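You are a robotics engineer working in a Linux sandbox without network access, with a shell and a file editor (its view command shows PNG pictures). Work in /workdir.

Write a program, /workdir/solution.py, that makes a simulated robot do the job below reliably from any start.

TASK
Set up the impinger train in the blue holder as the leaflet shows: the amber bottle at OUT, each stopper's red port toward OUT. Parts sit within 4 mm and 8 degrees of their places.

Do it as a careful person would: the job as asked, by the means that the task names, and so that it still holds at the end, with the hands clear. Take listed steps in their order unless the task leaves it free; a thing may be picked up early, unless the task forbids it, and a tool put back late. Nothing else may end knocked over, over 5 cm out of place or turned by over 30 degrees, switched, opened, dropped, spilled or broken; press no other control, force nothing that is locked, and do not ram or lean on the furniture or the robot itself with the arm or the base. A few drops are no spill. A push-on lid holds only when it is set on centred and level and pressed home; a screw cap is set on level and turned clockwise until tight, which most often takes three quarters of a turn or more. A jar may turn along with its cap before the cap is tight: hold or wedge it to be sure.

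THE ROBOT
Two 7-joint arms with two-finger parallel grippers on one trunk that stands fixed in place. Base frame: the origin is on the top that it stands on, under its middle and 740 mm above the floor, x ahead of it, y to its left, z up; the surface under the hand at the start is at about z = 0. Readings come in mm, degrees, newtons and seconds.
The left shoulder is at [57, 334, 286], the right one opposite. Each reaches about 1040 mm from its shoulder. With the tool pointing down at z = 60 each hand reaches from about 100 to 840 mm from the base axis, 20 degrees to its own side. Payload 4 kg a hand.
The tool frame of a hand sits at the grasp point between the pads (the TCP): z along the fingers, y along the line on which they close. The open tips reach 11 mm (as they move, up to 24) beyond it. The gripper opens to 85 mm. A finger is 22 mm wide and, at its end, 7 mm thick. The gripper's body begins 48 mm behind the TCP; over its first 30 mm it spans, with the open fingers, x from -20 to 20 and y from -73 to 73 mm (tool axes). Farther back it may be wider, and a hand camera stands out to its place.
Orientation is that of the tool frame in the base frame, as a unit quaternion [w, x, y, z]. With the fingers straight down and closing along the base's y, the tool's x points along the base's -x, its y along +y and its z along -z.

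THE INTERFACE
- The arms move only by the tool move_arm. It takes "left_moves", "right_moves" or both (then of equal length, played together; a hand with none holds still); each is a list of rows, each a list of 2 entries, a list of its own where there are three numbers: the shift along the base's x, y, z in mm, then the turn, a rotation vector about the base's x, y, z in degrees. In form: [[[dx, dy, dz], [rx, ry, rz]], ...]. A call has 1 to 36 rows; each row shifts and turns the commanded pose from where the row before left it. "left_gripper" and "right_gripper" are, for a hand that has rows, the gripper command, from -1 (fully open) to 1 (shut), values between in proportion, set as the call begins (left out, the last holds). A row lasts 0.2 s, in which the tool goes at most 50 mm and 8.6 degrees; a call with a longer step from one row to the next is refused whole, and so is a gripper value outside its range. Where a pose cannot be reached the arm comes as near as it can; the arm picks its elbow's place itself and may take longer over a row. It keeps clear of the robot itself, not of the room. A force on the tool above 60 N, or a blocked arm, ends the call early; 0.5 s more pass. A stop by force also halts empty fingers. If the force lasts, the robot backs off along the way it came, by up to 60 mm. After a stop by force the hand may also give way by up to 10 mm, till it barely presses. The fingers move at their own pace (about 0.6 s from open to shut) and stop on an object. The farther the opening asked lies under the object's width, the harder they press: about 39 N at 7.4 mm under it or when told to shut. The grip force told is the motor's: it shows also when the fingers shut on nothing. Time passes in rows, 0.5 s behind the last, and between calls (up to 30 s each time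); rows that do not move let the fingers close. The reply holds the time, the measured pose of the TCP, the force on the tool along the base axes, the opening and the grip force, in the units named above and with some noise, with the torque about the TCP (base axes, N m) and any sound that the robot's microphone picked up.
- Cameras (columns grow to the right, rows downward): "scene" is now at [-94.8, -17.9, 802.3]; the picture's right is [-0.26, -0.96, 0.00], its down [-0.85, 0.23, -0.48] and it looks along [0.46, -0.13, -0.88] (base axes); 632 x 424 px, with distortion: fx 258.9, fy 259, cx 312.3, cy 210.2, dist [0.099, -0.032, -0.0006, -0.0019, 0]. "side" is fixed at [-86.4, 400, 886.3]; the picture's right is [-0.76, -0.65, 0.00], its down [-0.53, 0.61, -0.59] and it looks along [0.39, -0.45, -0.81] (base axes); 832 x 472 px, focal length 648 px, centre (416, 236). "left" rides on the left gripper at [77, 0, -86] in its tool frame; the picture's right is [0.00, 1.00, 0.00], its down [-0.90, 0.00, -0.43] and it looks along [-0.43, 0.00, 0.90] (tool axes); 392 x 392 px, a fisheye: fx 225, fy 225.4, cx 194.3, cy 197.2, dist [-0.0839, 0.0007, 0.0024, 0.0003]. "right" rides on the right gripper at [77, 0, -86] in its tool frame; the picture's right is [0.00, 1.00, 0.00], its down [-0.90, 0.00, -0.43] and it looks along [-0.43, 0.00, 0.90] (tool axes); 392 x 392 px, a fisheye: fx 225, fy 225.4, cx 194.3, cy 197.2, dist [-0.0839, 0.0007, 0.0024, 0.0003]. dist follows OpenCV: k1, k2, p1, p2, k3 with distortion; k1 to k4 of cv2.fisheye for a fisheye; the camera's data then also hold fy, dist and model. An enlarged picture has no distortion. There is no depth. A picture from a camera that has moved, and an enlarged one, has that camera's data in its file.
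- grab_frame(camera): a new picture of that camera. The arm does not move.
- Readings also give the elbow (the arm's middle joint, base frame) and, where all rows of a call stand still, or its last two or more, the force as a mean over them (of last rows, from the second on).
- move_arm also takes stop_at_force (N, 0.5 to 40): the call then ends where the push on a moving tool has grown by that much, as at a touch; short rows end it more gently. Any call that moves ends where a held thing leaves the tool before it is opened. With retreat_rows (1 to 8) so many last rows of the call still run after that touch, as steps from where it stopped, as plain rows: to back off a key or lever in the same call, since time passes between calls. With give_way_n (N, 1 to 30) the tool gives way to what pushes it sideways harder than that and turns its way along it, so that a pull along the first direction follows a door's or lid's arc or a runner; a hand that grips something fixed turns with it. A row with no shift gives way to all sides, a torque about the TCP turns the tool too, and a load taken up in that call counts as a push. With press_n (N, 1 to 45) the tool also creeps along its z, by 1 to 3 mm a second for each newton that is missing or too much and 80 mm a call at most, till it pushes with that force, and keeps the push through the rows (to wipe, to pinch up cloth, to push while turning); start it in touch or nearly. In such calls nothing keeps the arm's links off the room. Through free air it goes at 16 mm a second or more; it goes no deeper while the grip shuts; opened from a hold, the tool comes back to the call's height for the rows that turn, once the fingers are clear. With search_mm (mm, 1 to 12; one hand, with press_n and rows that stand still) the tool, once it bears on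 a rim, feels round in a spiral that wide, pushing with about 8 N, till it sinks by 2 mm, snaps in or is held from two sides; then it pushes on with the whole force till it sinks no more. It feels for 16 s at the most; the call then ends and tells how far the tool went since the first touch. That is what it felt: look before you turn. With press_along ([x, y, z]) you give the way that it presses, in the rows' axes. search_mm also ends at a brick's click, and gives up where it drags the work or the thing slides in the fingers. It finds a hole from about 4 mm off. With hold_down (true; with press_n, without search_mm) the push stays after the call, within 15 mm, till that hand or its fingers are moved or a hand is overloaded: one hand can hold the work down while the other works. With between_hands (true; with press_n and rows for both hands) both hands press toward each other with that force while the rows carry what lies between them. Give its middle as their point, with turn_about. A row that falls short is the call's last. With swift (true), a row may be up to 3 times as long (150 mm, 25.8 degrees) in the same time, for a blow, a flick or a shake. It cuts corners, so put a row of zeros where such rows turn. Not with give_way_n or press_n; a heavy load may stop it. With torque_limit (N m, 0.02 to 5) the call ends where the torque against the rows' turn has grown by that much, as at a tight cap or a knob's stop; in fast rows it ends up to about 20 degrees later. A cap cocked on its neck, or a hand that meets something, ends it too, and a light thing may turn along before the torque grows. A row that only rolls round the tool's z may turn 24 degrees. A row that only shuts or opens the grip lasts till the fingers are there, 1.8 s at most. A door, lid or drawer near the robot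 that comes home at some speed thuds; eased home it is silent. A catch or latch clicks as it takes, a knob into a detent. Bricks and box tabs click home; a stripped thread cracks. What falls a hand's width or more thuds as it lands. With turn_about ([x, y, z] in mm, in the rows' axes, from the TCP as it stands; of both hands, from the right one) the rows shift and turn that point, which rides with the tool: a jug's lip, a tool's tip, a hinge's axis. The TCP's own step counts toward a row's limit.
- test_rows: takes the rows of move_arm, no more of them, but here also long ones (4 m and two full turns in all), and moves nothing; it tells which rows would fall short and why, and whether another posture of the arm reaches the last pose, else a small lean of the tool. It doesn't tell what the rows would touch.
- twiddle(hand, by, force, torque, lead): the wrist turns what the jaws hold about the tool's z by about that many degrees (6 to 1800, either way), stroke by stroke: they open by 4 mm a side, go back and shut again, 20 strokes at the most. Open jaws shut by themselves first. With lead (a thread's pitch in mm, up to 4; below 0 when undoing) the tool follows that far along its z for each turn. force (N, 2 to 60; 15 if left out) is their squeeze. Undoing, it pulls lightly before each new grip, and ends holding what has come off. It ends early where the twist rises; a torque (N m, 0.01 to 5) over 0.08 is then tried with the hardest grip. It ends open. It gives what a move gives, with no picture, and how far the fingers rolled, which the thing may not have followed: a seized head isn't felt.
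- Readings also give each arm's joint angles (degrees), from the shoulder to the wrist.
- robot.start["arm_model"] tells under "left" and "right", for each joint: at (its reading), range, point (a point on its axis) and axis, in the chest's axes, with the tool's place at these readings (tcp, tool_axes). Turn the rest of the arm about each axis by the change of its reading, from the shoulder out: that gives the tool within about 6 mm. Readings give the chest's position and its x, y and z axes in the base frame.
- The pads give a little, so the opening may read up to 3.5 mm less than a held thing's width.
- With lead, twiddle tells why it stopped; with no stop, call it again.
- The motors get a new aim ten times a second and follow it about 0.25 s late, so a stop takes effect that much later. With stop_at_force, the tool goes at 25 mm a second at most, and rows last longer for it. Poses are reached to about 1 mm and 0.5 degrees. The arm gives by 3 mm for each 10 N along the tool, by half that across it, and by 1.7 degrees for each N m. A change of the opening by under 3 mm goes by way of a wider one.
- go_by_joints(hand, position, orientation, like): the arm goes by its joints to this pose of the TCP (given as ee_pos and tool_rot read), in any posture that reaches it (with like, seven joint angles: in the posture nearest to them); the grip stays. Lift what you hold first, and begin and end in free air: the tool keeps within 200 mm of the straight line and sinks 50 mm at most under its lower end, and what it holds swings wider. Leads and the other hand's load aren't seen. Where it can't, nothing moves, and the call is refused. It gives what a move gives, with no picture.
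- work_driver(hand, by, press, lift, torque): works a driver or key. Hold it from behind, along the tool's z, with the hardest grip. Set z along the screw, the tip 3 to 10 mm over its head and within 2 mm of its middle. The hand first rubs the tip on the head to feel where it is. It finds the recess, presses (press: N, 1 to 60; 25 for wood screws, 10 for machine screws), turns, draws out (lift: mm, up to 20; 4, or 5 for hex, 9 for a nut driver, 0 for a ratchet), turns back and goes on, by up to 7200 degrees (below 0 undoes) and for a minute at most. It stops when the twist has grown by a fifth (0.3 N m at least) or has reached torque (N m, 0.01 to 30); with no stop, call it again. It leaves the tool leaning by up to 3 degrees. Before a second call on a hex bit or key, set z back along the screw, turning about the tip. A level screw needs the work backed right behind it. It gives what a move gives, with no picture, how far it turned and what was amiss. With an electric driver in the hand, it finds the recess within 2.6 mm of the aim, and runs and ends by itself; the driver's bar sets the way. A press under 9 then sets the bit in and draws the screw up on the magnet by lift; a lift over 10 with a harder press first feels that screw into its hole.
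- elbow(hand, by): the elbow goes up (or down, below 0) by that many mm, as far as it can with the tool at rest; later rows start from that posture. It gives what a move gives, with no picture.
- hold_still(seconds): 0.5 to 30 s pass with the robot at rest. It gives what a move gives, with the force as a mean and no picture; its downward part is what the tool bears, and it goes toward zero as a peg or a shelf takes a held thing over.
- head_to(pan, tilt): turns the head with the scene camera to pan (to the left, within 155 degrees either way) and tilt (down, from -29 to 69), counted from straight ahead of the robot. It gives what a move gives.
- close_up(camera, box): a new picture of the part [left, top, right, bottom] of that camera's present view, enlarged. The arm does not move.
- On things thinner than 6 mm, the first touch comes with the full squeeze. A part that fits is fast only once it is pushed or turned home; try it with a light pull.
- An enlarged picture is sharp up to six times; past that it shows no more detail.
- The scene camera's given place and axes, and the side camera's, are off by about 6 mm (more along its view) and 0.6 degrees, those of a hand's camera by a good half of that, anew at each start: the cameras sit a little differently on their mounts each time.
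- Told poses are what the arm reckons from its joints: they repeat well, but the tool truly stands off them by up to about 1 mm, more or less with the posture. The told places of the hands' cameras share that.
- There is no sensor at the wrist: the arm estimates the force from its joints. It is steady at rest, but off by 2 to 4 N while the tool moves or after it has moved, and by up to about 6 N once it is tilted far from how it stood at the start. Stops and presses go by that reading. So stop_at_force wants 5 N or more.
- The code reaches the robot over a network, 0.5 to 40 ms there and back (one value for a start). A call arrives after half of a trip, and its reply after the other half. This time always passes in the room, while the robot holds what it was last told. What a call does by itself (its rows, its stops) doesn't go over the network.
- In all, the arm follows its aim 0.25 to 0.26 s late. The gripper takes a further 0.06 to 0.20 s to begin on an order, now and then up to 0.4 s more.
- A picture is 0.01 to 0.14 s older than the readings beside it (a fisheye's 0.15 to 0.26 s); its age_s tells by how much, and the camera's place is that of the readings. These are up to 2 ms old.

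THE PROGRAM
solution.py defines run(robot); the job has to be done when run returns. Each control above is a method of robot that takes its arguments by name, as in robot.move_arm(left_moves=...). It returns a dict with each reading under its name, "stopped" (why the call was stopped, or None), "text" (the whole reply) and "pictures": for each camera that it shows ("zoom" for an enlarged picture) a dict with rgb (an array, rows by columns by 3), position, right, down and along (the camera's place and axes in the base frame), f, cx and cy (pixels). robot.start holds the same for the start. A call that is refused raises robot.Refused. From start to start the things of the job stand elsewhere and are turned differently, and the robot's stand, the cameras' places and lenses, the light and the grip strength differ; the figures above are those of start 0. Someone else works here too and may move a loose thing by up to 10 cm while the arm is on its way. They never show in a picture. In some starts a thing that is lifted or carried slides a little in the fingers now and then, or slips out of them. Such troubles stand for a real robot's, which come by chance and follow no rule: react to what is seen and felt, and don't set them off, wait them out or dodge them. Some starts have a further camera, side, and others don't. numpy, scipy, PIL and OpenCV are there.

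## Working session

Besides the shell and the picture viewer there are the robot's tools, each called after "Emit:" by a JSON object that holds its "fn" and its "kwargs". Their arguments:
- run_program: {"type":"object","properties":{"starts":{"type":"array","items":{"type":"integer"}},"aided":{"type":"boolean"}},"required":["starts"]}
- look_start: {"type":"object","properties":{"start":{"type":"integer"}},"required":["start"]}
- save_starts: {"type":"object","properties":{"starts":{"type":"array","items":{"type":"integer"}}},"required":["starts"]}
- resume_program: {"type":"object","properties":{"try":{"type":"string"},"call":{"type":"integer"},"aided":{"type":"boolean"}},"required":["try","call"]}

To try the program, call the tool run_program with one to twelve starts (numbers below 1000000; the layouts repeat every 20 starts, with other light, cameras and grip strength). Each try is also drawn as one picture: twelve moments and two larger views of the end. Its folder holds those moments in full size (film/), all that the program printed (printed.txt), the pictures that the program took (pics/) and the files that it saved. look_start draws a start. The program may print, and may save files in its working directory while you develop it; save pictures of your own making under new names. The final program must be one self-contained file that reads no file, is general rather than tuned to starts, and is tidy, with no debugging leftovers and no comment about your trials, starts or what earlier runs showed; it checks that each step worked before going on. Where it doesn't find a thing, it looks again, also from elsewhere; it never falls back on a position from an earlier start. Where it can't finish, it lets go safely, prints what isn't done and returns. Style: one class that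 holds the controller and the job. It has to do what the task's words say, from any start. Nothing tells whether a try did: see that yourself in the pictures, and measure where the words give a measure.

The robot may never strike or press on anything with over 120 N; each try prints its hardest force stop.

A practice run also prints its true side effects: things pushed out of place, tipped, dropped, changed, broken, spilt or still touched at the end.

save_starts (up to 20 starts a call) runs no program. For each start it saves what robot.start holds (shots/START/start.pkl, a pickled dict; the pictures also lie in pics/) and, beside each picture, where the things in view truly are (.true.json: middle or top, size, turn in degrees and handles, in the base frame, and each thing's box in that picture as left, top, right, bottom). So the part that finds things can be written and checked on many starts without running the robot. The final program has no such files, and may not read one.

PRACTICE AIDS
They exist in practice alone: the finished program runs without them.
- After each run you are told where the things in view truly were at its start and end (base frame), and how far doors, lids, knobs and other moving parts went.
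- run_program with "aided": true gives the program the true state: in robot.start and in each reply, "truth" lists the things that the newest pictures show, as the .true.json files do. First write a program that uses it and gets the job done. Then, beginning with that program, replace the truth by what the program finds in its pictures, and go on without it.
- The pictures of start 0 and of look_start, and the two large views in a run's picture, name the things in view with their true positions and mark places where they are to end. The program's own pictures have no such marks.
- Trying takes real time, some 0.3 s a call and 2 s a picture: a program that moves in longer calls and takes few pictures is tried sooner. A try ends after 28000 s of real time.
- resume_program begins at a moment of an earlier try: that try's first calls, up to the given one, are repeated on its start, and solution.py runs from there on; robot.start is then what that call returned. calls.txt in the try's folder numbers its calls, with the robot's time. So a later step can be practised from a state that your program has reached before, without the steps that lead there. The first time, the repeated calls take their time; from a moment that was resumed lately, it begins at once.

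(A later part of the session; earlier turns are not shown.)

View /workdir/tmp/a.png

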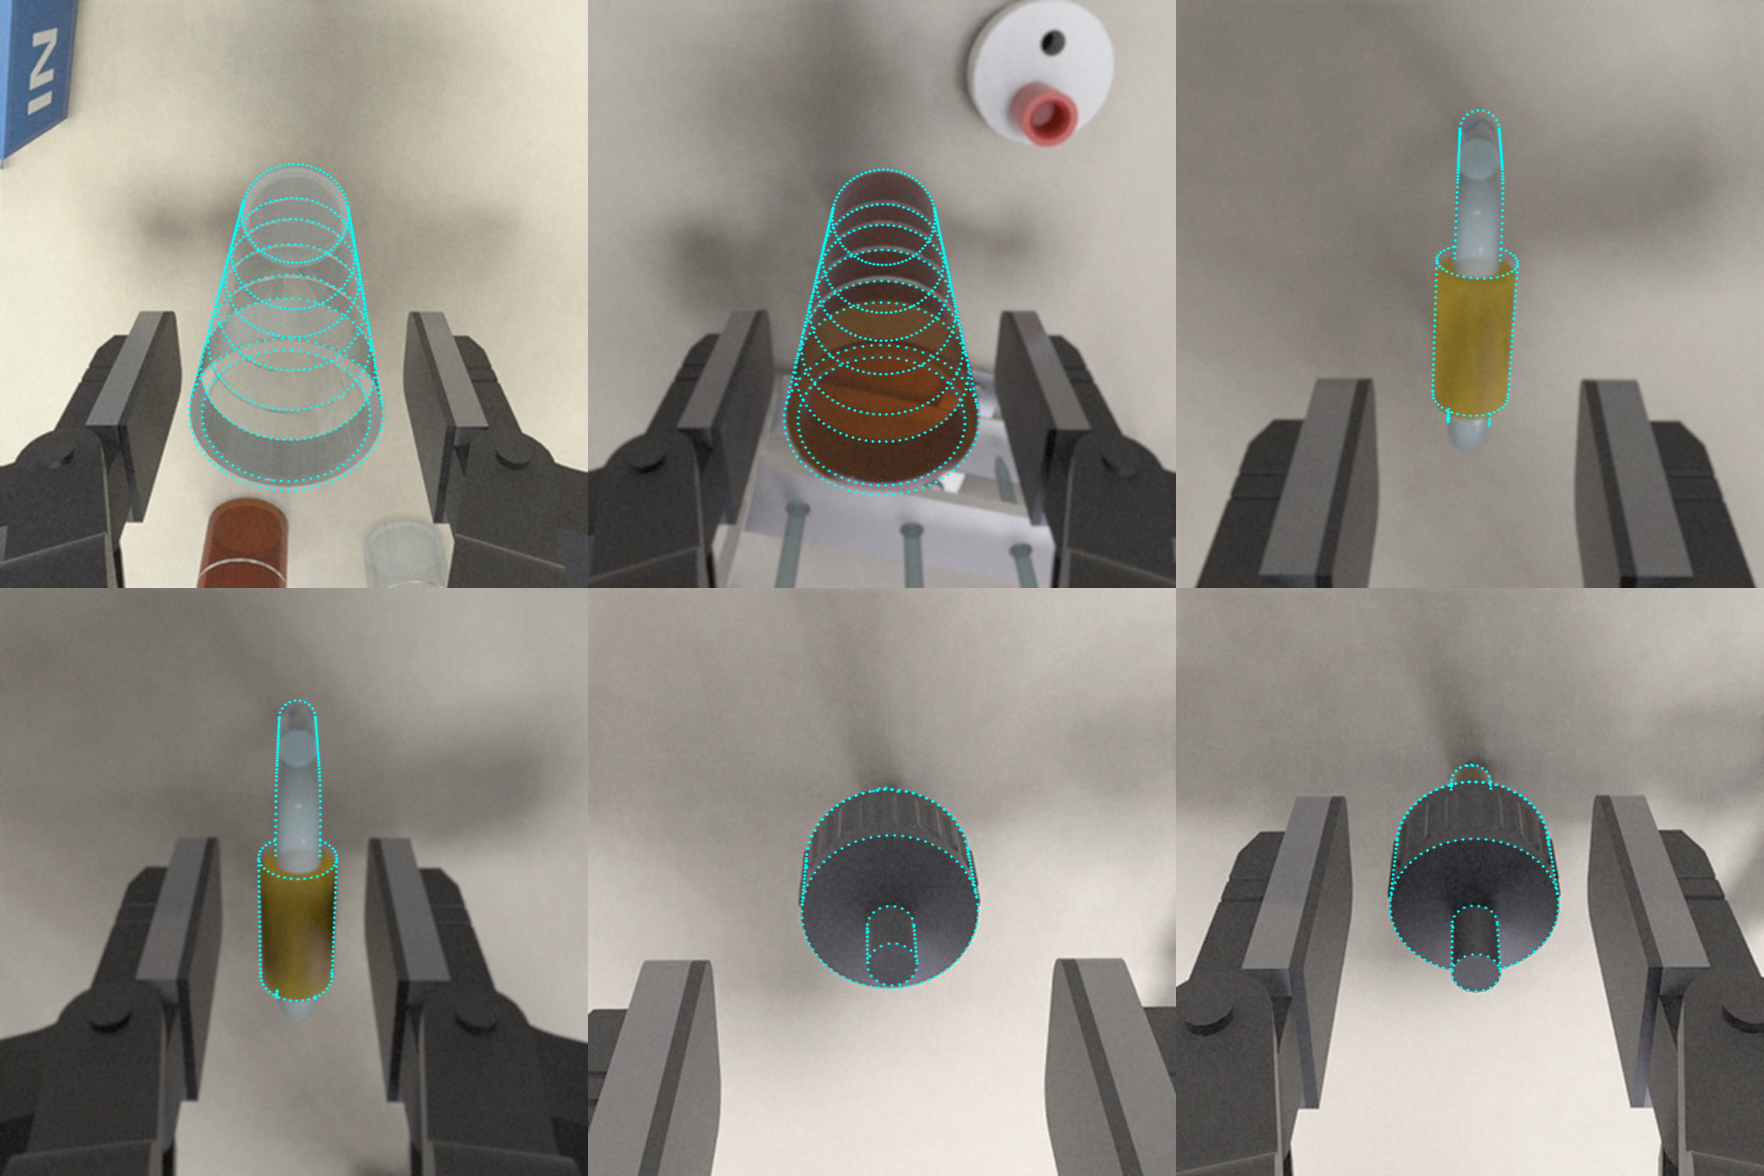

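```bash
cd /workdir && wc -l src/* && cat src/a_geometry.py src/b_vision.py
```

```text
  153 src/a_geometry.py
  225 src/b_vision.py
  106 src/c_find.py
  149 src/d_arm.py
   75 src/d_station.py
  624 src/e_job.py
 1332 total
"""Builds the impinger train in the blue holder.

Lengths are in mm, angles in degrees; a pose is a 4 x 4 matrix. Every part is found by fitting
its outline to the hand cameras' pictures, and is put in by feel.
"""
from functools import lru_cache
from types import SimpleNamespace

import cv2
import numpy as np
from scipy import ndimage
from scipy.spatial.transform import Rotation

X, Y, Z = np.eye(3)
HANDS = {"left": 1, "right": -1}


# ---------------------------------------------------------------- poses

def shift(x=0.0, y=0.0, z=0.0):
    pose = np.eye(4)
    pose[:3, 3] = x, y, z
    return pose


def turn(vector):
    pose = np.eye(4)
    pose[:3, :3] = cv2.Rodrigues(np.radians(np.asarray(vector, float)))[0]
    return pose


def turn_of(pose):
    return Rotation.from_matrix(pose[:3, :3]).as_rotvec(degrees=True)


def placed(pose, point):
    """The pose's orientation at another point."""
    moved = pose.copy()
    moved[:3, 3] = point
    return moved


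def inverse(pose):
    return placed(np.block([[pose[:3, :3].T, np.zeros((3, 1))], [np.zeros(3), 1]]), -pose[:3, 3] @ pose[:3, :3])


def apply(pose, points):
    return np.asarray(points, float) @ pose[:3, :3].T + pose[:3, 3]


def length(vectors):
    return np.linalg.norm(vectors, axis=-1)


def unit(vectors):
    return vectors / (length(vectors)[..., None] + 1e-12)


def bearing(vector):
    return np.degrees(np.arctan2(vector[..., 1], vector[..., 0]))


def angle_between(a, b):
    return np.degrees(np.arccos(np.clip(unit(a) @ unit(b), -1, 1)))


def wrap(angle):
    return (angle + 180) % 360 - 180


def grid(*axes):
    return np.stack(np.meshgrid(*axes, indexing="ij"), -1)


# ---------------------------------------------------------------- shapes

def solid(start, end, radius, end_radius=None, rims=(True, True), corners=0):
    """A cone, cylinder or prism; rims says which of its ends show as an edge."""
    start, end = np.array(start, float), np.array(end, float)
    axis = unit(end - start)
    u = X if abs(axis[2]) > 0.999 else Y
    return SimpleNamespace(start=start, axes=np.array([u, np.cross(axis, u), axis]), long=length(end - start),
                           radii=(radius, radius if end_radius is None else end_radius), rims=rims, corners=corners)


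def lathe(profile, x=0.0):
    """The solids of an upright turned profile of (height, radius)."""
    return [solid((x, 0, z0), (x, 0, z1), r0, r1, rims=(i == 0 or profile[i - 1][0] == z0, True))
            for i, ((z0, r0), (z1, r1)) in enumerate(zip(profile, profile[1:])) if z1 > z0]


def ring(centre, radius):
    angles = np.linspace(0, 2 * np.pi, 49)
    return np.asarray(centre) + radius * (np.outer(np.cos(angles), X) + np.outer(np.sin(angles), Y))


def shape(solids=(), lines=(), clear=False):
    """What a camera can see of a thing: solids, and further edges as chains of points."""
    lines = [np.array(line, float) for line in lines]
    for s in solids:
        angles = np.linspace(0, 2 * np.pi, (s.corners or 48) + 1)
        spokes = np.outer(np.cos(angles), s.axes[0]) + np.outer(np.sin(angles), s.axes[1])
        s.ends = [s.start + along * s.axes[2] + r * spokes for along, r in zip((0, s.long), s.radii)]
        lines += [end for end, shown in zip(s.ends, s.rims) if shown]
        lines += [np.array(pair) for pair in zip(*s.ends)][:s.corners]
    return SimpleNamespace(solids=list(solids), lines=lines, opaque=[] if clear else list(solids), samples={})


def bend_solids():
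    solids = [solid((-12, 0, 34), (12, 0, 34), 6.1)]
    for side in (-1, 1):
        arc = np.radians([0, 22.5, 45, 67.5, 90])
        spine = [(side * 22.5, 0, 1.5)] + [(side * (12.5 + 10 * np.cos(a)), 0, 24 + 10 * np.sin(a)) for a in arc]
        solids += lathe([(0, 2.5), (1.5, 3.5)], side * 22.5)
        solids += [solid(a, b, 3.5, rims=(False, False)) for a, b in zip(spine, spine[1:])]
    return solids


def rests(form, tipped, period=360, spins=(0,)):
    """The poses in which a part rests on the table when it is tipped by this turn."""
    poses = [turn(yaw * Z) @ turn(tipped) @ turn(spin * Z) for yaw in range(0, period, 15) for spin in spins]
    corners = np.vstack([end for s in form.solids for end in s.ends])
    return [shift(z=-apply(pose, corners)[:, 2].min()) @ pose for pose in poses]


def kind(name, colour, form, width, tips, period, lying):
    """A kind of part. Its first solid has the colour; the fingers hold it over this width with their tips
    at this height. It looks the same after a turn by period, and lying lists how it may lie."""
    mark = form.solids[0].start + form.solids[0].long / 2 * form.solids[0].axes[2]
    return SimpleNamespace(name=name, colour=colour, form=form, mark=mark, width=width, tips=tips, period=period,
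                           rests=[rests(form, 0 * Z, period)] + [rests(form, *way) for way in lying])


PITCH, PORT, HOLDER_TOP, FLOOR = 62, 8.5, 42, 4
STEM = [(0, 2.5), (1.5, 3.5), (14, 3.5)]
GLASS = [(0, 18), (100, 18)]
CORK = lathe([(24, 7), (40, 7)], PORT) + lathe([(0, 13.5), (1.5, 15), (12, 15), (12, 19), (23.4, 19)])

CLEAR = kind("clear bottle", None, shape(lathe(GLASS), [ring((0, 0, 87), 18)], clear=True), 36, 75, 15, [(90 * Y, 360)])
AMBER = kind("amber bottle", "amber", shape(lathe(GLASS)), 36, 75, 15, [(90 * Y, 180)])
STOPPER = kind("stopper", "red", shape(CORK, [ring((PORT, 0, 40), 5.1), ring((-PORT, 0, 24), 3.4)]), 38, 13, 360,
               [(90 * Y, 360, range(0, 360, 45)), (69 * Y, 360, range(0, 360, 45))])
TUBE_HEAD = shape(lathe([(100, 7), (116, 7)]), [ring((0, 0, 116), 5.1)])
TUBE = kind("dip tube", "green", shape(TUBE_HEAD.solids + lathe([(0, 1.2), (4, 3), (100, 3)]),
                                       [ring((0, 0, 116), 5.1)]), 14, 102.5, 15, [(87.6 * Y, 360)])
BEND = kind("glass bend", "yellow", shape(bend_solids()), 12, 23, 180, [(85.5 * X, 360)])
FILTER = kind("inlet filter", "black", shape(lathe([(19, 11.2), (34.5, 11.2), (37.5, 3), (46, 3)])
                                             + lathe(STEM + [(19, 11.2)])), 22.5, 17, 15, [(90 * Y, 360)])
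BARB = kind("hose barb", "yellow", shape([solid((0, 0, 14), (0, 0, 29), 8.08, corners=6)] + lathe(STEM)
                                         + lathe([(29, 3.4), (41, 3.4), (45.5, 2.4)])), 14, 15.5, 60,
            [(90 * Y, 360, (30,))])
KINDS = (CLEAR, AMBER, STOPPER, TUBE, BEND, FILTER, BARB)
TUBE.rests[0] = [shift(z=6)]


# ---------------------------------------------------------------- pictures

def picture(rgb, pose, focal, centre):
    return SimpleNamespace(rgb=rgb, pose=pose, eye=pose[:3, 3], focal=focal, centre=np.array(centre, float), maps={})


def camera_pose(data):
    left, _, right = np.linalg.svd(np.stack([data["right"], data["down"], data["along"]], 1))
    pose = shift(*data["position"])
    pose[:3, :3] = left @ right
    return pose


def shrunk(pic, factor):
    if factor >= 1:
        return pic
    rgb = cv2.resize(pic.rgb, None, fx=factor, fy=factor, interpolation=cv2.INTER_AREA)
    return picture(rgb, pic.pose, pic.focal * factor, (pic.centre + 0.5) * factor - 0.5)


def project(pic, points):
    seen = (points - pic.eye) @ pic.pose[:3, :3]
    return pic.focal * seen[..., :2] / np.maximum(seen[..., 2:], 1e-3) + pic.centre


def on_level(pic, pixel, height):
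    """The point at this height that a pixel shows."""
    ray = pic.pose[:3, :3] @ np.append((pixel - pic.centre) / pic.focal, 1)
    return pic.eye + ray * (height - pic.eye[2]) / ray[2]


def scale_at(pic, point):
    """Pixels to the mm."""
    return pic.focal / max((point - pic.eye) @ pic.pose[:3, 2], 1)


def within(pic, pixels, border=2):
    return ((pixels >= border) & (pixels <= np.array(pic.rgb.shape[1::-1]) - 1 - border)).all(-1)


def sample(image, pixels):
    pixels = pixels.astype(np.float32)
    return cv2.remap(image, pixels[..., 0], pixels[..., 1], cv2.INTER_LINEAR, borderMode=cv2.BORDER_REPLICATE)


def tones(pic):
    if "tones" not in pic.maps:
        pic.maps["tones"] = np.sqrt(cv2.GaussianBlur(pic.rgb.astype(np.float32), (0, 0), 0.8) + 4)
    return pic.maps["tones"]


def edge_field(pic, blur):
    """How surely an edge runs through each pixel, with its direction as a doubled angle."""
    if blur not in pic.maps:
        gx, gy = cv2.Sobel(tones(pic), -1, 1, 0) / 8, cv2.Sobel(tones(pic), -1, 0, 1) / 8
        power = (gx * gx + gy * gy).sum(2)
        field = np.dstack([(gx * gx - gy * gy).sum(2), (2 * gx * gy).sum(2)]) / (power + 0.12 ** 2)[..., None]
        pic.maps[blur] = cv2.GaussianBlur(field, (0, 0), blur)
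    return pic.maps[blur]


def doubled(normals):
    return np.stack([normals[:, 0] ** 2 - normals[:, 1] ** 2, 2 * normals[:, 0] * normals[:, 1]], 1)


def tint(pic, colour):
    """The pixels that have one of the parts' colours."""
    if colour not in pic.maps:
        hue, saturation, value = cv2.split(cv2.cvtColor(pic.rgb.astype(np.float32) / 255, cv2.COLOR_RGB2HSV))
        if colour == "black":
            span = 2 * round(np.clip(40 * scale_at(pic, on_level(pic, np.array(value.shape[::-1]) / 2, 25)), 10, 120)) + 1
            ground = cv2.medianBlur(pic.rgb.max(2), span) / 255
            mask = (value < 0.66 * ground) & (saturation < 0.35)
        else:
            middle, spread, least = HUES[colour]
            mask = (abs(wrap(hue - middle)) < spread) & (saturation > least) & (value > 0.06)
        pic.maps[colour] = mask
    return pic.maps[colour]


HUES = {"red": (357, 14, 0.33), "yellow": (44, 13, 0.5), "amber": (19, 19, 0.42), "green": (140, 35, 0.3),
        "blue": (217, 16, 0.36)}


# ---------------------------------------------------------------- fitting outlines

def hidden(solids, points, eye):
    """Which points have a solid between them and the eye."""
    ahead = points[:, None] + unit(eye - points)[:, None] * np.geomspace(0.7, 110, 22)[:, None]
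    covered = np.zeros(len(points), bool)
    for s in solids:
        local = (ahead - s.start) @ s.axes.T
        share = local[..., 2] / s.long
        radius = (s.radii[0] + share * (s.radii[1] - s.radii[0])) * (0.87 if s.corners else 1) - 0.15
        covered |= ((share > 0.002) & (share < 0.998) & (local[..., 0] ** 2 + local[..., 1] ** 2 < radius ** 2)).any(1)
    return covered


def spread_along(lines, step):
    points, tangents = [np.zeros((0, 3))], [np.zeros((0, 3))]
    for line in lines:
        run = np.append(0, np.cumsum(length(np.diff(line, axis=0))))
        count = max(1, round(run[-1] / step))
        at = (np.arange(count) + 0.5) * run[-1] / count
        piece = np.searchsorted(run, at) - 1
        tangents.append(unit(line[piece + 1] - line[piece]))
        points.append(line[piece] + tangents[-1] * (at - run[piece])[:, None])
    return np.vstack(points), np.vstack(tangents)


def flanks(solids, eye):
    """The lines along which round solids turn away from the eye."""
    for s in solids:
        x, y, z = s.axes @ (eye - s.start)
        radius = s.radii[0] + z / s.long * (s.radii[1] - s.radii[0])
        if not s.corners and abs(radius) < np.hypot(x, y):
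            for side in (-1, 1):
                angle = np.arctan2(y, x) + side * np.arccos(radius / np.hypot(x, y))
                spoke = np.cos(angle) * s.axes[0] + np.sin(angle) * s.axes[1]
                yield np.array([s.start + s.radii[0] * spoke, s.start + s.long * s.axes[2] + s.radii[1] * spoke])


def outline(pic, form, pose, step, screen=None):
    """The edges that a thing at this pose shows: points, pixels, pixel normals and weights."""
    eye = apply(inverse(pose), pic.eye)
    if step not in form.samples:
        form.samples[step] = spread_along(form.lines, step)
    points, tangents = map(np.vstack, zip(form.samples[step], spread_along(flanks(form.solids, eye), step)))
    shown = ~hidden(form.opaque, points, eye)
    points, tangents = apply(pose, points[shown]), tangents[shown] @ pose[:3, :3].T
    pixels = project(pic, points)
    shown = within(pic, pixels)
    if screen is not None:
        shown &= ~screen(points, pic.eye)
    points, tangents, pixels = points[shown], tangents[shown], pixels[shown]
    run = unit(project(pic, points + 0.1 * tangents) - pixels)
    weights = length(np.cross(tangents, unit(points - pic.eye)))
    return points, pixels, np.stack([run[:, 1], -run[:, 0]], 1), weights


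def nearest_edges(pic, pixels, normals, reach):
    """How far along each normal the picture's edge lies, and how strong it is."""
    offsets = np.arange(-reach - 1, reach + 1.01, 0.25)
    across = pixels[:, None] + offsets[:, None] * normals[:, None]
    sideways = normals[:, None, ::-1] * [1, -1]
    profile = sum(sample(tones(pic), across + k * sideways) for k in (-1, 0, 1)) / 3
    slope = 4 * length(ndimage.gaussian_filter1d(profile, 2, axis=1, order=1, mode="nearest"))
    before, here, after = slope[:, :-2], slope[:, 1:-1], slope[:, 2:]
    merit = np.sqrt(here) * ((here >= before) & (here > after)) * np.exp(-(offsets[1:-1] / reach) ** 2)
    best = np.arange(len(pixels)), merit.argmax(1)
    finer = 0.5 * (before - after)[best] / np.minimum((before - 2 * here + after)[best], -1e-9)
    return offsets[1:-1][best[1]] + 0.25 * np.clip(finer, -1, 1), here[best] * (merit[best] > 0)


def align(views, pose, frame, freedom, reaches=(5, 3, 2, 1.5), step=1.0, screen=None):
    """Moves a thing until its outline lies on the edges in the views, given as (picture, shape).

    freedom holds how far it may likely be off: three shifts and three turns about the frame's axes.
    """
    prior = 1 / np.maximum(freedom, 1e-4) ** 2
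    change = np.zeros(6)
    moved = pose
    for reach in reaches:
        rows, gaps, trust = [np.zeros((0, 6))], [[]], [[]]
        for pic, form in views:
            points, pixels, normals, weights = outline(pic, form, moved, step, screen)
            if len(points):
                gap, strength = nearest_edges(pic, pixels, normals, reach)
                pull = np.stack([((project(pic, points + 0.01 * axis) - pixels) * normals).sum(1) * 100
                                 for axis in frame[:3, :3].T], 1)
                arms = apply(inverse(frame), points) - change[:3]
                rows.append(np.hstack([pull, np.radians(np.cross(arms, pull))]))
                gaps.append(gap)
                trust.append(weights * strength ** 2 / (strength ** 2 + 0.15 ** 2))
        rows, gaps, trust = np.vstack(rows), np.concatenate(gaps), np.concatenate(trust)
        delta = np.zeros(6)
        for width in (reach, reach / 2, reach / 3, reach / 3):
            weights = trust / (1 + ((gaps - rows @ delta) / width) ** 2) ** 2
            delta = np.linalg.solve(rows.T @ (weights[:, None] * rows) + np.diag(prior),
                                    rows.T @ (weights * gaps) - prior * change)
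        change += delta
        moved = frame @ placed(turn(change[3:]), change[:3]) @ inverse(frame) @ pose
    return moved


def agreement(pic, form, pose, step=1.0, screen=None):
    """The share of a thing's outline that the picture bears out, 0 to 1."""
    _, pixels, normals, weights = outline(pic, form, pose, step, screen)
    if len(pixels) < 8:
        return 0.0
    gap, strength = nearest_edges(pic, pixels, normals, 2)
    field = unit(sample(edge_field(pic, 0.6), (pixels + gap[:, None] * normals)[None])[0])
    along = np.clip((field * doubled(normals)).sum(1), 0, 1) ** 2
    merit = along * np.exp(-0.5 * gap ** 2) * strength ** 2 / (strength ** 2 + 0.08 ** 2)
    return float(weights @ merit / weights.sum())


def best_shift(views, pose, shifts, step, screen=None, blur=1.0):
    """The pose, moved by that one of the shifts which lays its outline best on the edges, with its merit."""
    merit, total = np.zeros(len(shifts)), 1e-6
    for pic, form in views:
        points, _, normals, weights = outline(pic, form, pose, step, screen)
        if len(points) >= 8:
            field = sample(edge_field(pic, blur), project(pic, points + shifts[:, None]))
            merit += field.reshape(len(shifts), -1) @ (doubled(normals) * weights[:, None]).ravel()
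            total += weights.sum()
    return merit.max() / total, shift(*shifts[merit.argmax()]) @ pose


def shifts_within(reach, step):
    """A grid of shifts within a reach along x, y and z."""
    counts = np.ceil(np.divide(reach, step)).astype(int)
    return grid(*[np.arange(-n, n + 1) for n in counts]).reshape(-1, 3) * np.asarray(step, float)


def locate(views, pose, frame, reach, freedom, screen):
    """Finds a thing near a pose in close views, within a reach along the frame's axes; gives its pose and a score."""
    coarse = [(shrunk(pic, 2.2 / scale_at(pic, frame[:3, 3])), form) for pic, form in views]
    found = best_shift(coarse, pose, shifts_within(reach, 0.6) @ frame[:3, :3].T, 1.5, screen)[1]
    frame = found @ inverse(pose) @ frame
    found = align(coarse, found, frame, freedom, (3, 2), 1.0, screen)
    found = align(views, found, frame, np.multiply(freedom, 0.6), (4, 3, 2), 0.7, screen)
    return found, np.mean([agreement(pic, form, found, 1.0, screen) for pic, form in coarse])
```

```bash
cd /workdir && cat src/c_find.py
```

```text
# ---------------------------------------------------------------- finding loose parts

def colour_match(pic, what, pose):
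    """How well the part's coloured piece fills a patch of its colour, up to 1."""
    if what.colour is None:
        mask = ~(tint(pic, "amber") | tint(pic, "red"))
    else:
        mask = tint(pic, what.colour)
    body, piece = np.zeros((2, *mask.shape), np.uint8)
    for s in what.form.solids:
        hull = cv2.convexHull(project(pic, apply(pose, np.vstack(s.ends))).round().astype(np.int32))
        cv2.fillConvexPoly(body, hull, 1)
        if s is what.form.solids[0]:
            piece[:] = body
    if not piece.any():
        return 0.0
    if what.colour is None:
        return 1 - 5 * (~mask[piece > 0]).mean()
    away = cv2.distanceTransform(1 - body, cv2.DIST_L2, 3) / scale_at(pic, pose[:3, 3])
    around = (away > 2) & (away < 7)
    return mask[piece > 0].mean() - 1.5 * mask[around].sum() / max(around.sum(), 1)


def seen_as(what, pose):
    """A tube that stands in its rack shows only its head."""
    return TUBE_HEAD if what is TUBE and pose[2, 2] > 0.9 else what.form


def in_full(pic, what, pose):
    corners = np.vstack([end[::6] for s in seen_as(what, pose).solids for end in s.ends])
    return within(pic, project(pic, apply(pose, corners)), -3).all()


def resting_fit(pic, what, pose, step, screen, reaches=(3, 2, 1.5)):
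    """Fits a part that rests on the table."""
    standing = pose[2, 2] > 0.99
    centre = apply(pose, what.mark)
    freedom = [5, 5, 0, 0, 0, 0 if standing and what.period == 15 else 10]
    pose = align([(pic, seen_as(what, pose))], pose, shift(*centre), freedom, reaches, step, screen)
    if what is STOPPER and not standing:
        pose = align([(pic, what.form)], pose, pose, [0, 0, 0, 0, 0, 20], reaches, step, screen)
    return pose


def match(pic, what, pixel, reach, ways, screen):
    """The resting pose in which a part explains the picture best near a pixel, and its score."""
    best = SimpleNamespace(kind=what, pose=None, score=0.0)
    for poses in ways:
        tries = []
        for pose in poses:
            mark = apply(pose, what.mark)
            point = on_level(pic, pixel, mark[2])
            shifts = shifts_within((reach, reach, 0), 1.3) / scale_at(pic, point)
            tries.append(best_shift([(pic, seen_as(what, pose))], shift(*(point - mark)) @ pose, shifts, 2.5))
        for merit, pose in sorted(tries, key=lambda t: -t[0])[:2]:
            if merit > 0.2:
                pose = resting_fit(pic, what, pose, 1.5, screen)
                score = agreement(pic, seen_as(what, pose), pose, 1.5, screen)
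                score *= np.clip(colour_match(pic, what, pose) / 0.55, 0, 1)
                if score > best.score:
                    best.pose, best.score = pose, score
        if best.score > 0.68:
            break
    return best


def seeds(pic, what):
    """Pixels at which a part of this kind may be, each with how far off it may be."""
    if what.colour is None:
        busy = cv2.blur(length(edge_field(pic, 1.0)), (41, 41))
        pixels = grid(*[np.arange(14, size, 28) for size in busy.shape[::-1]]).reshape(-1, 2)
        return [(pixel, 15) for pixel in pixels if busy[pixel[1], pixel[0]] > 0.06]
    mask = tint(pic, what.colour).astype(np.uint8)
    mask = cv2.morphologyEx(mask, cv2.MORPH_CLOSE, np.ones((3, 3)))
    mask = cv2.morphologyEx(mask, cv2.MORPH_OPEN, np.ones((3, 3)))
    _, _, stats, centres = cv2.connectedComponentsWithStats(mask)
    piece = what.form.solids[0]
    found = []
    for area, centre in zip(stats[1:, cv2.CC_STAT_AREA], centres[1:]):
        scale = scale_at(pic, on_level(pic, centre, what.mark[2]))
        if 0.6 * piece.radii[0] ** 2 < area / scale ** 2 < 8 * piece.radii[0] * (piece.radii[0] + piece.long):
            found.append((centre, round(0.3 * piece.long * scale) + 2))
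    return found


def overlap(a, b):
    """Whether two finds claim the same room."""
    (p, r), (q, s) = [(apply(part.pose, part.kind.mark), part.kind.form.solids[0].radii[0]) for part in (a, b)]
    return length((p - q)[:2]) < max(r + s, 16) - 2


def detect(pic, allowed, screen=None, fallen=False):
    """The parts in a picture, at points that allowed accepts; lying clear bottles only with fallen."""
    finds = []
    for what in KINDS:
        ways = what.rests if what.colour or fallen else what.rests[:1]
        for pixel, reach in seeds(pic, what):
            if within(pic, pixel, 10) and allowed(on_level(pic, pixel, what.mark[2]), pic.eye):
                finds.append(match(pic, what, pixel, reach, ways, screen))
    parts = []
    for find in sorted(finds, key=lambda find: -find.score):
        if find.score > 0.3 and not any(overlap(find, part) for part in parts):
            parts.append(find)
    return [part for part in parts if in_full(pic, part.kind, part.pose)]
```

```bash
cd /workdir && cat src/d_arm.py
```

```text
# ---------------------------------------------------------------- arm and gripper

UPPER_ARM, FOREARM, HAND = 421, 314, 309
OUTWARD = turn(180 * X)
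CAMERA = shift(77, 0, -86) @ turn(-25.5 * Y) @ turn(90 * Z)


def shoulder(hand):
    return np.array([60.0, 330 * HANDS[hand], 286])


def posture(hand, poses):
    """The joint angles, with the elbow up, for tool poses, and by how many degrees they keep off the limits."""
    x, z = poses[..., :3, 0], poses[..., :3, 2]
    wrist = poses[..., :3, 3] - HAND * z - shoulder(hand)
    span, out = length(wrist), unit(wrist * [1, 1, 0])
    across = np.cross(Z, out)

    def corner(a, b, opposite):
        return np.arccos(np.clip((a * a + b * b - opposite * opposite) / (2 * a * b), -1, 1))

    def about(axis, a, b):
        return np.arctan2((np.cross(a, b) * axis).sum(-1), (a * b).sum(-1))

    rise = np.arcsin(wrist[..., 2] / span) + corner(UPPER_ARM, span, FOREARM)
    fore = unit(wrist - UPPER_ARM * (np.cos(rise)[..., None] * out + np.sin(rise)[..., None] * Z))
    hinge = unit(np.cross(fore, z))
    angles = np.degrees(np.stack([about(Z, X, out), np.pi / 2 - rise, 0 * span, np.pi - corner(UPPER_ARM, FOREARM, span),
                                  about(fore, across, hinge), about(hinge, fore, z),
                                  about(-z, np.cross(z, hinge), x)], -1))
    low, high = np.array([[-150, -60, -1e3, 25, -100, 8, -160], [150, 100, 1e3, 143, 100, 110, 160]])
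    slack = np.minimum(angles - low, high - angles).min(-1)
    return angles, np.minimum(slack, (length(wrist[..., :2]) - 130) / 3)


def swing(hand, start, end, roll_now):
    """Poses from start to end that go round the arm's base and keep the wrist's roll within its range."""
    def spelled(pose, roll_near):
        wrist = pose[:3, 3] - HAND * pose[:3, 2] - shoulder(hand)
        local = turn(-bearing(wrist) * Z) @ pose @ OUTWARD
        lean = unit(np.cross(Z, local[:3, 2])) * angle_between(Z, local[:3, 2])
        roll = roll_near + wrap(bearing((turn(-lean) @ local)[:3, 0]) - roll_near)
        return np.array([bearing(wrist), length(wrist[:2]), pose[2, 3], roll, *lean])

    poses = []
    for way, radius, height, roll, *lean in np.linspace(spelled(start, roll_now), spelled(end, posture(hand, end)[0][6]), 25):
        pose = shift(*shoulder(hand)[:2]) @ turn(way * Z) @ shift(radius) @ turn(lean) @ turn(roll * Z) @ OUTWARD @ shift(z=HAND)
        pose[2, 3] = height
        poses.append(pose)
    return np.array(poses)


def rows_along(poses, pace):
    """Rows for move_arm that follow the poses at up to pace mm a row, gently at both ends."""
    turns = [turn_of(b @ inverse(a)) for a, b in zip(poses, poses[1:])]
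    costs = np.maximum(length(np.diff([pose[:3, 3] for pose in poses], axis=0)) / pace, length(np.array(turns)) / 8)
    run = np.append(0, np.cumsum(costs + 1e-6))
    count = 1
    while True:
        speeds = np.minimum(1, np.minimum(np.arange(count) + 1, count - np.arange(count)) / 2.5)
        if speeds.sum() >= run[-1]:
            break
        count += 1
    stops = [poses[0]]
    for at in np.cumsum(speeds) / speeds.sum() * run[-1]:
        i = int(np.clip(np.searchsorted(run, at) - 1, 0, len(turns) - 1))
        share = (at - run[i]) / (run[i + 1] - run[i])
        stops.append(placed(turn(share * turns[i]) @ poses[i], (1 - share) * poses[i][:3, 3] + share * poses[i + 1][:3, 3]))
    return [[(b - a)[:3, 3].tolist(), turn_of(b @ inverse(a)).tolist()] for a, b in zip(stops, stops[1:])]


def fingertip(width):
    """How far the fingers reach beyond the TCP at this opening."""
    return np.sqrt(57.49 ** 2 - (width / 2 - 5.7) ** 2) - 33


def pad_edges(width):
    """The edges of the finger pads that the hand's own camera sees."""
    edges = np.array([[(11, 1.54, -35.5), (11, 1.54, -6)], [(11, 6.53, -35.5), (11, 6.53, -6)],
                      [(11, 2.5, -37.5), (11, 5.5, -37.5)], [(-11, 0, -33), (-11, 0, -6)], [(-5, 0, 0), (5, 0, 0)],
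                      [(9.5, 2.5, -1.32), (9.5, 5.5, -1.32)]]) + [0, width / 2, fingertip(width) + 0.1]
    return shape(lines=[*edges, *(edges * [1, -1, 1])])


@lru_cache(None)
def tool_balls(width):
    """The hand as balls: x, y, z and radius in the tool frame."""
    finger = [(x, 3.8, z, 3.9) for x in (-7, 0, 7) for z in (-4, -11, -18, -26, -34)]
    finger += [(0, 7.5, -13, 7.5), (0, 7.5, -22, 7.5), (0, 7.5, -31, 7.5), (0, 19, -47, 13), (12, 7, -44, 8), (-12, 7, -44, 8)]
    half = np.vstack([np.array(finger) + [0, width / 2, fingertip(width), 0],
                      [(0, max(42, width / 2 + 12), -68, 21), (0, 22, -72, 20), (52, 22, -168, 31)]])
    body = [(0, 0, -100, 39), (82, 0, -98, 27), (50, 0, -112, 16)] + [(0, 0, z, 48) for z in (-140, -190, -245, -300)]
    return np.vstack([half, half * [1, -1, 1, 1], body])


def part_balls(what, pose):
    """A part as balls."""
    balls = []
    for s in what.form.solids:
        radius = max(s.radii)
        for along in np.linspace(0, s.long, 2 + int(s.long / 12)):
            balls.append((*apply(pose, s.start + along * s.axes[2]), radius))
    return np.array(balls)


def behind_fingers(tool, width, points, eye):
    """Which points the fingers or the palm hide from the eye."""
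    points, eye = apply(inverse(tool), points), apply(inverse(tool), eye)
    ahead = points[:, None] + unit(eye - points)[:, None] * np.geomspace(0.5, 500, 110)[:, None]
    x, y, z = abs(ahead[..., 0]), abs(ahead[..., 1]) - width / 2, ahead[..., 2] - fingertip(width)
    pad = (x < 11.3) & (y > -0.3) & (y < 7.8) & (z < 0.3) & (z > -38)
    link = (x < 8) & (y > 7) & (y < 15) & (z < -6) & (z > -44)
    knuckle = (x < 20) & (y > 0) & (y < 32) & (z < -36) & (z > -70)
    palm = (x < 38) & (y + width / 2 < 60) & (ahead[..., 2] < -62) & (ahead[..., 2] > -150)
    return (pad | link | knuckle | palm).any(1)


def grasps(what, pose):
    """The ways to take a resting part: the tool's pose in the part's frame, the width and how much it costs."""
    def by_axis(tips, width, way, lean):
        tilt = np.radians(abs(lean))
        return (shift(z=tips + np.cos(tilt) + 6 * np.sin(tilt) + 5) @ turn(way * Z) @ turn((180 + lean) * Y)
                @ shift(z=6 - fingertip(width)))

    found = []
    for lean in (0, 10, -10, 20, -20, 30, -30, 37, -37, 45, -45, 53, -53):
        sunk = {BARB.name: 5, TUBE.name: 1.5}.get(what.name, 0) * (abs(lean) > 40)
        if what is BEND:
            for way in (0, 180):
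                found.append((by_axis(5, 52, way + 90, lean), 52, 100))
                for roll in (0, 12, -12, 24, -24, 36, -36):
                    grasp = shift(z=34) @ turn(roll * X) @ turn(way * Z) @ turn((180 + lean) * Y) @ shift(z=11 - fingertip(12))
                    found.append((grasp, 12, abs(roll) * 0.7))
        else:
            for way in range(0, 360, 30 if what is BARB else 15):
                width, cost = (16, 25) if what is BARB and way % 60 else (what.width, 0)
                found.append((by_axis(what.tips - sunk, width, way, lean), width, cost))
    ways = []
    for grasp, width, cost in found:
        tool = pose @ grasp
        balls = tool_balls(width)
        lift = 0.8 - (apply(tool, balls[:, :3])[:, 2] - balls[:, 3]).min()
        lean = angle_between(tool[:3, 2], -Z)
        if lean < 56 and lift < (1 if pose[2, 2] > 0.9 else 8):
            grasp = inverse(pose) @ shift(z=max(lift, 0)) @ tool
            ways.append(SimpleNamespace(grasp=grasp, width=width, cost=cost + lean + angle_between(grasp[:3, 2], -Z)))
    return ways
```

```bash
cd /workdir && cat src/d_station.py
```

```text
# ---------------------------------------------------------------- the station

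def flat(lines, pose):
    return shape(lines=[apply(pose, [(x, y, 0) for x, y in line]) for line in lines])


def rectangle(x0, x1, y0, y1):
    return [(x0, y0), (x1, y0), (x1, y1), (x0, y1), (x0, y0)]


def fixture(form, middle, half):
    """A thing that stays where it is, with the box that it fills."""
    return SimpleNamespace(form=form, middle=middle, half=np.array(half, float))


HOLES = [(i - 1.5) * PITCH for i in range(4)]
SHEET = shift(z=5) @ turn(60 * X)
HOLDER = fixture(flat([rectangle(-125, 125, -30, 30)] + [ring((x, 0, 0), 18.3)[:, :2] for x in HOLES], shift(z=HOLDER_TOP)),
                 shift(z=HOLDER_TOP / 2), (125, 30, HOLDER_TOP / 2))
LEAFLET = fixture(flat([rectangle(-210, 210, 0, 297)] + [[(-202, y), (202, y)] for y in (137, 268)]
                       + [[(x, 8), (x, 268)] for x in (-101, 0, 101)], SHEET), SHEET @ shift(0, 148, -120), (215, 155, 124))
PLATE = fixture(flat([rectangle(-37, 37, -95, 95)], shift(z=12)), shift(z=6), (38, 96, 7))
RACK = fixture(None, shift(z=53), (82, 17, 53))
ROBOT = [s for hand in HANDS for s in (solid((*shoulder(hand)[:2], 0), (*shoulder(hand)[:2], 220), 48),
                                       solid((*shoulder(hand)[:2], 220), (*shoulder(hand)[:2], 340), 62))]
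ROBOT += [solid((0, 0, 0), (0, 0, 115), 62), solid((-20, 0, 115), (-100, 0, 800), 45)]


def spot(pic, form, guess, reach, yaws, step):
    """The pose of a fixture within a reach of a guess, or None."""
    views = [(shrunk(pic, 1.5 / step / scale_at(pic, guess[:3, 3])), form)]
    tries = [best_shift(views, guess @ turn(yaw * Z), shifts_within((reach, reach, 0), step), 2.5 * step) for yaw in yaws]
    pose = max(tries, key=lambda attempt: attempt[0])[1]
    for shown in (views, [(pic, form)]):
        pose = align(shown, pose, pose, (5, 5, 0, 0, 0, 3), (3, 2, 2), 3)
    return pose if agreement(*views[0], pose, 3) > 0.42 else None


def holder_in(pic):
    """The holder's pose, x to the right as the camera sees it, or None."""
    _, labels, stats, _ = cv2.connectedComponentsWithStats(tint(pic, "blue").astype(np.uint8))
    for label in 1 + np.argsort(-stats[1:, cv2.CC_STAT_AREA])[:6]:
        pixels = np.argwhere(labels == label)[:, ::-1]
        points = np.array([on_level(pic, pixel, HOLDER_TOP)[:2] for pixel in pixels[::1 + len(pixels) // 2000]])
        middle, sides, way = cv2.minAreaRect(points.astype(np.float32))
        if 215 < max(sides) < 300 and 45 < min(sides) < 110:
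            pose = shift(*middle) @ turn((way + 90 * (sides[1] > sides[0])) * Z)
            pose = pose if apply(inverse(pose), pic.eye)[1] < 0 else pose @ turn(180 * Z)
            pose = spot(pic, HOLDER.form, pose, 24, range(-3, 4), 1.5)
            if pose is not None:
                return pose
    return None


def shows_arrow(pic, holder):
    """Whether the holder's near side bears the IN -> OUT arrow, which reads from left to right."""
    face = apply(holder, grid(np.arange(-60, 60.0), [-30], np.arange(10, 32, 0.5))[:, 0])
    red = sample(pic.rgb[..., 0], project(pic, face)).astype(float)
    return np.median(red.max(1) / (np.median(red, 1) + 4)) > 1.4


def train(holder):
    """The leaflet's steps. A slot's part goes depth mm into sockets, each a point on the part of an earlier slot."""
    def slot(what, depth, *sockets):
        return SimpleNamespace(kind=what, depth=depth, sockets=sockets, part=None, done=False, tries=0)

    base = SimpleNamespace(part=holder, done=True)
    port, head = (PORT, 0, 40), (0, 0, 116)
    bottles = [slot(AMBER if x == HOLES[-1] else CLEAR, HOLDER_TOP - FLOOR, (base, (x, 0, HOLDER_TOP))) for x in HOLES]
    stoppers = [slot(STOPPER, 12, (bottle, (0, 0, 100))) for bottle in bottles]
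    tubes = [slot(TUBE, 100, (stopper, (-PORT, 0, 24))) for stopper in stoppers]
    bends = [slot(BEND, 14, (stopper, port), (tube, head)) for stopper, tube in zip(stoppers, tubes[1:])]
    return bottles + stoppers + tubes + bends + [slot(FILTER, 14, (tubes[0], head)), slot(BARB, 14, (stoppers[-1], port))]
```

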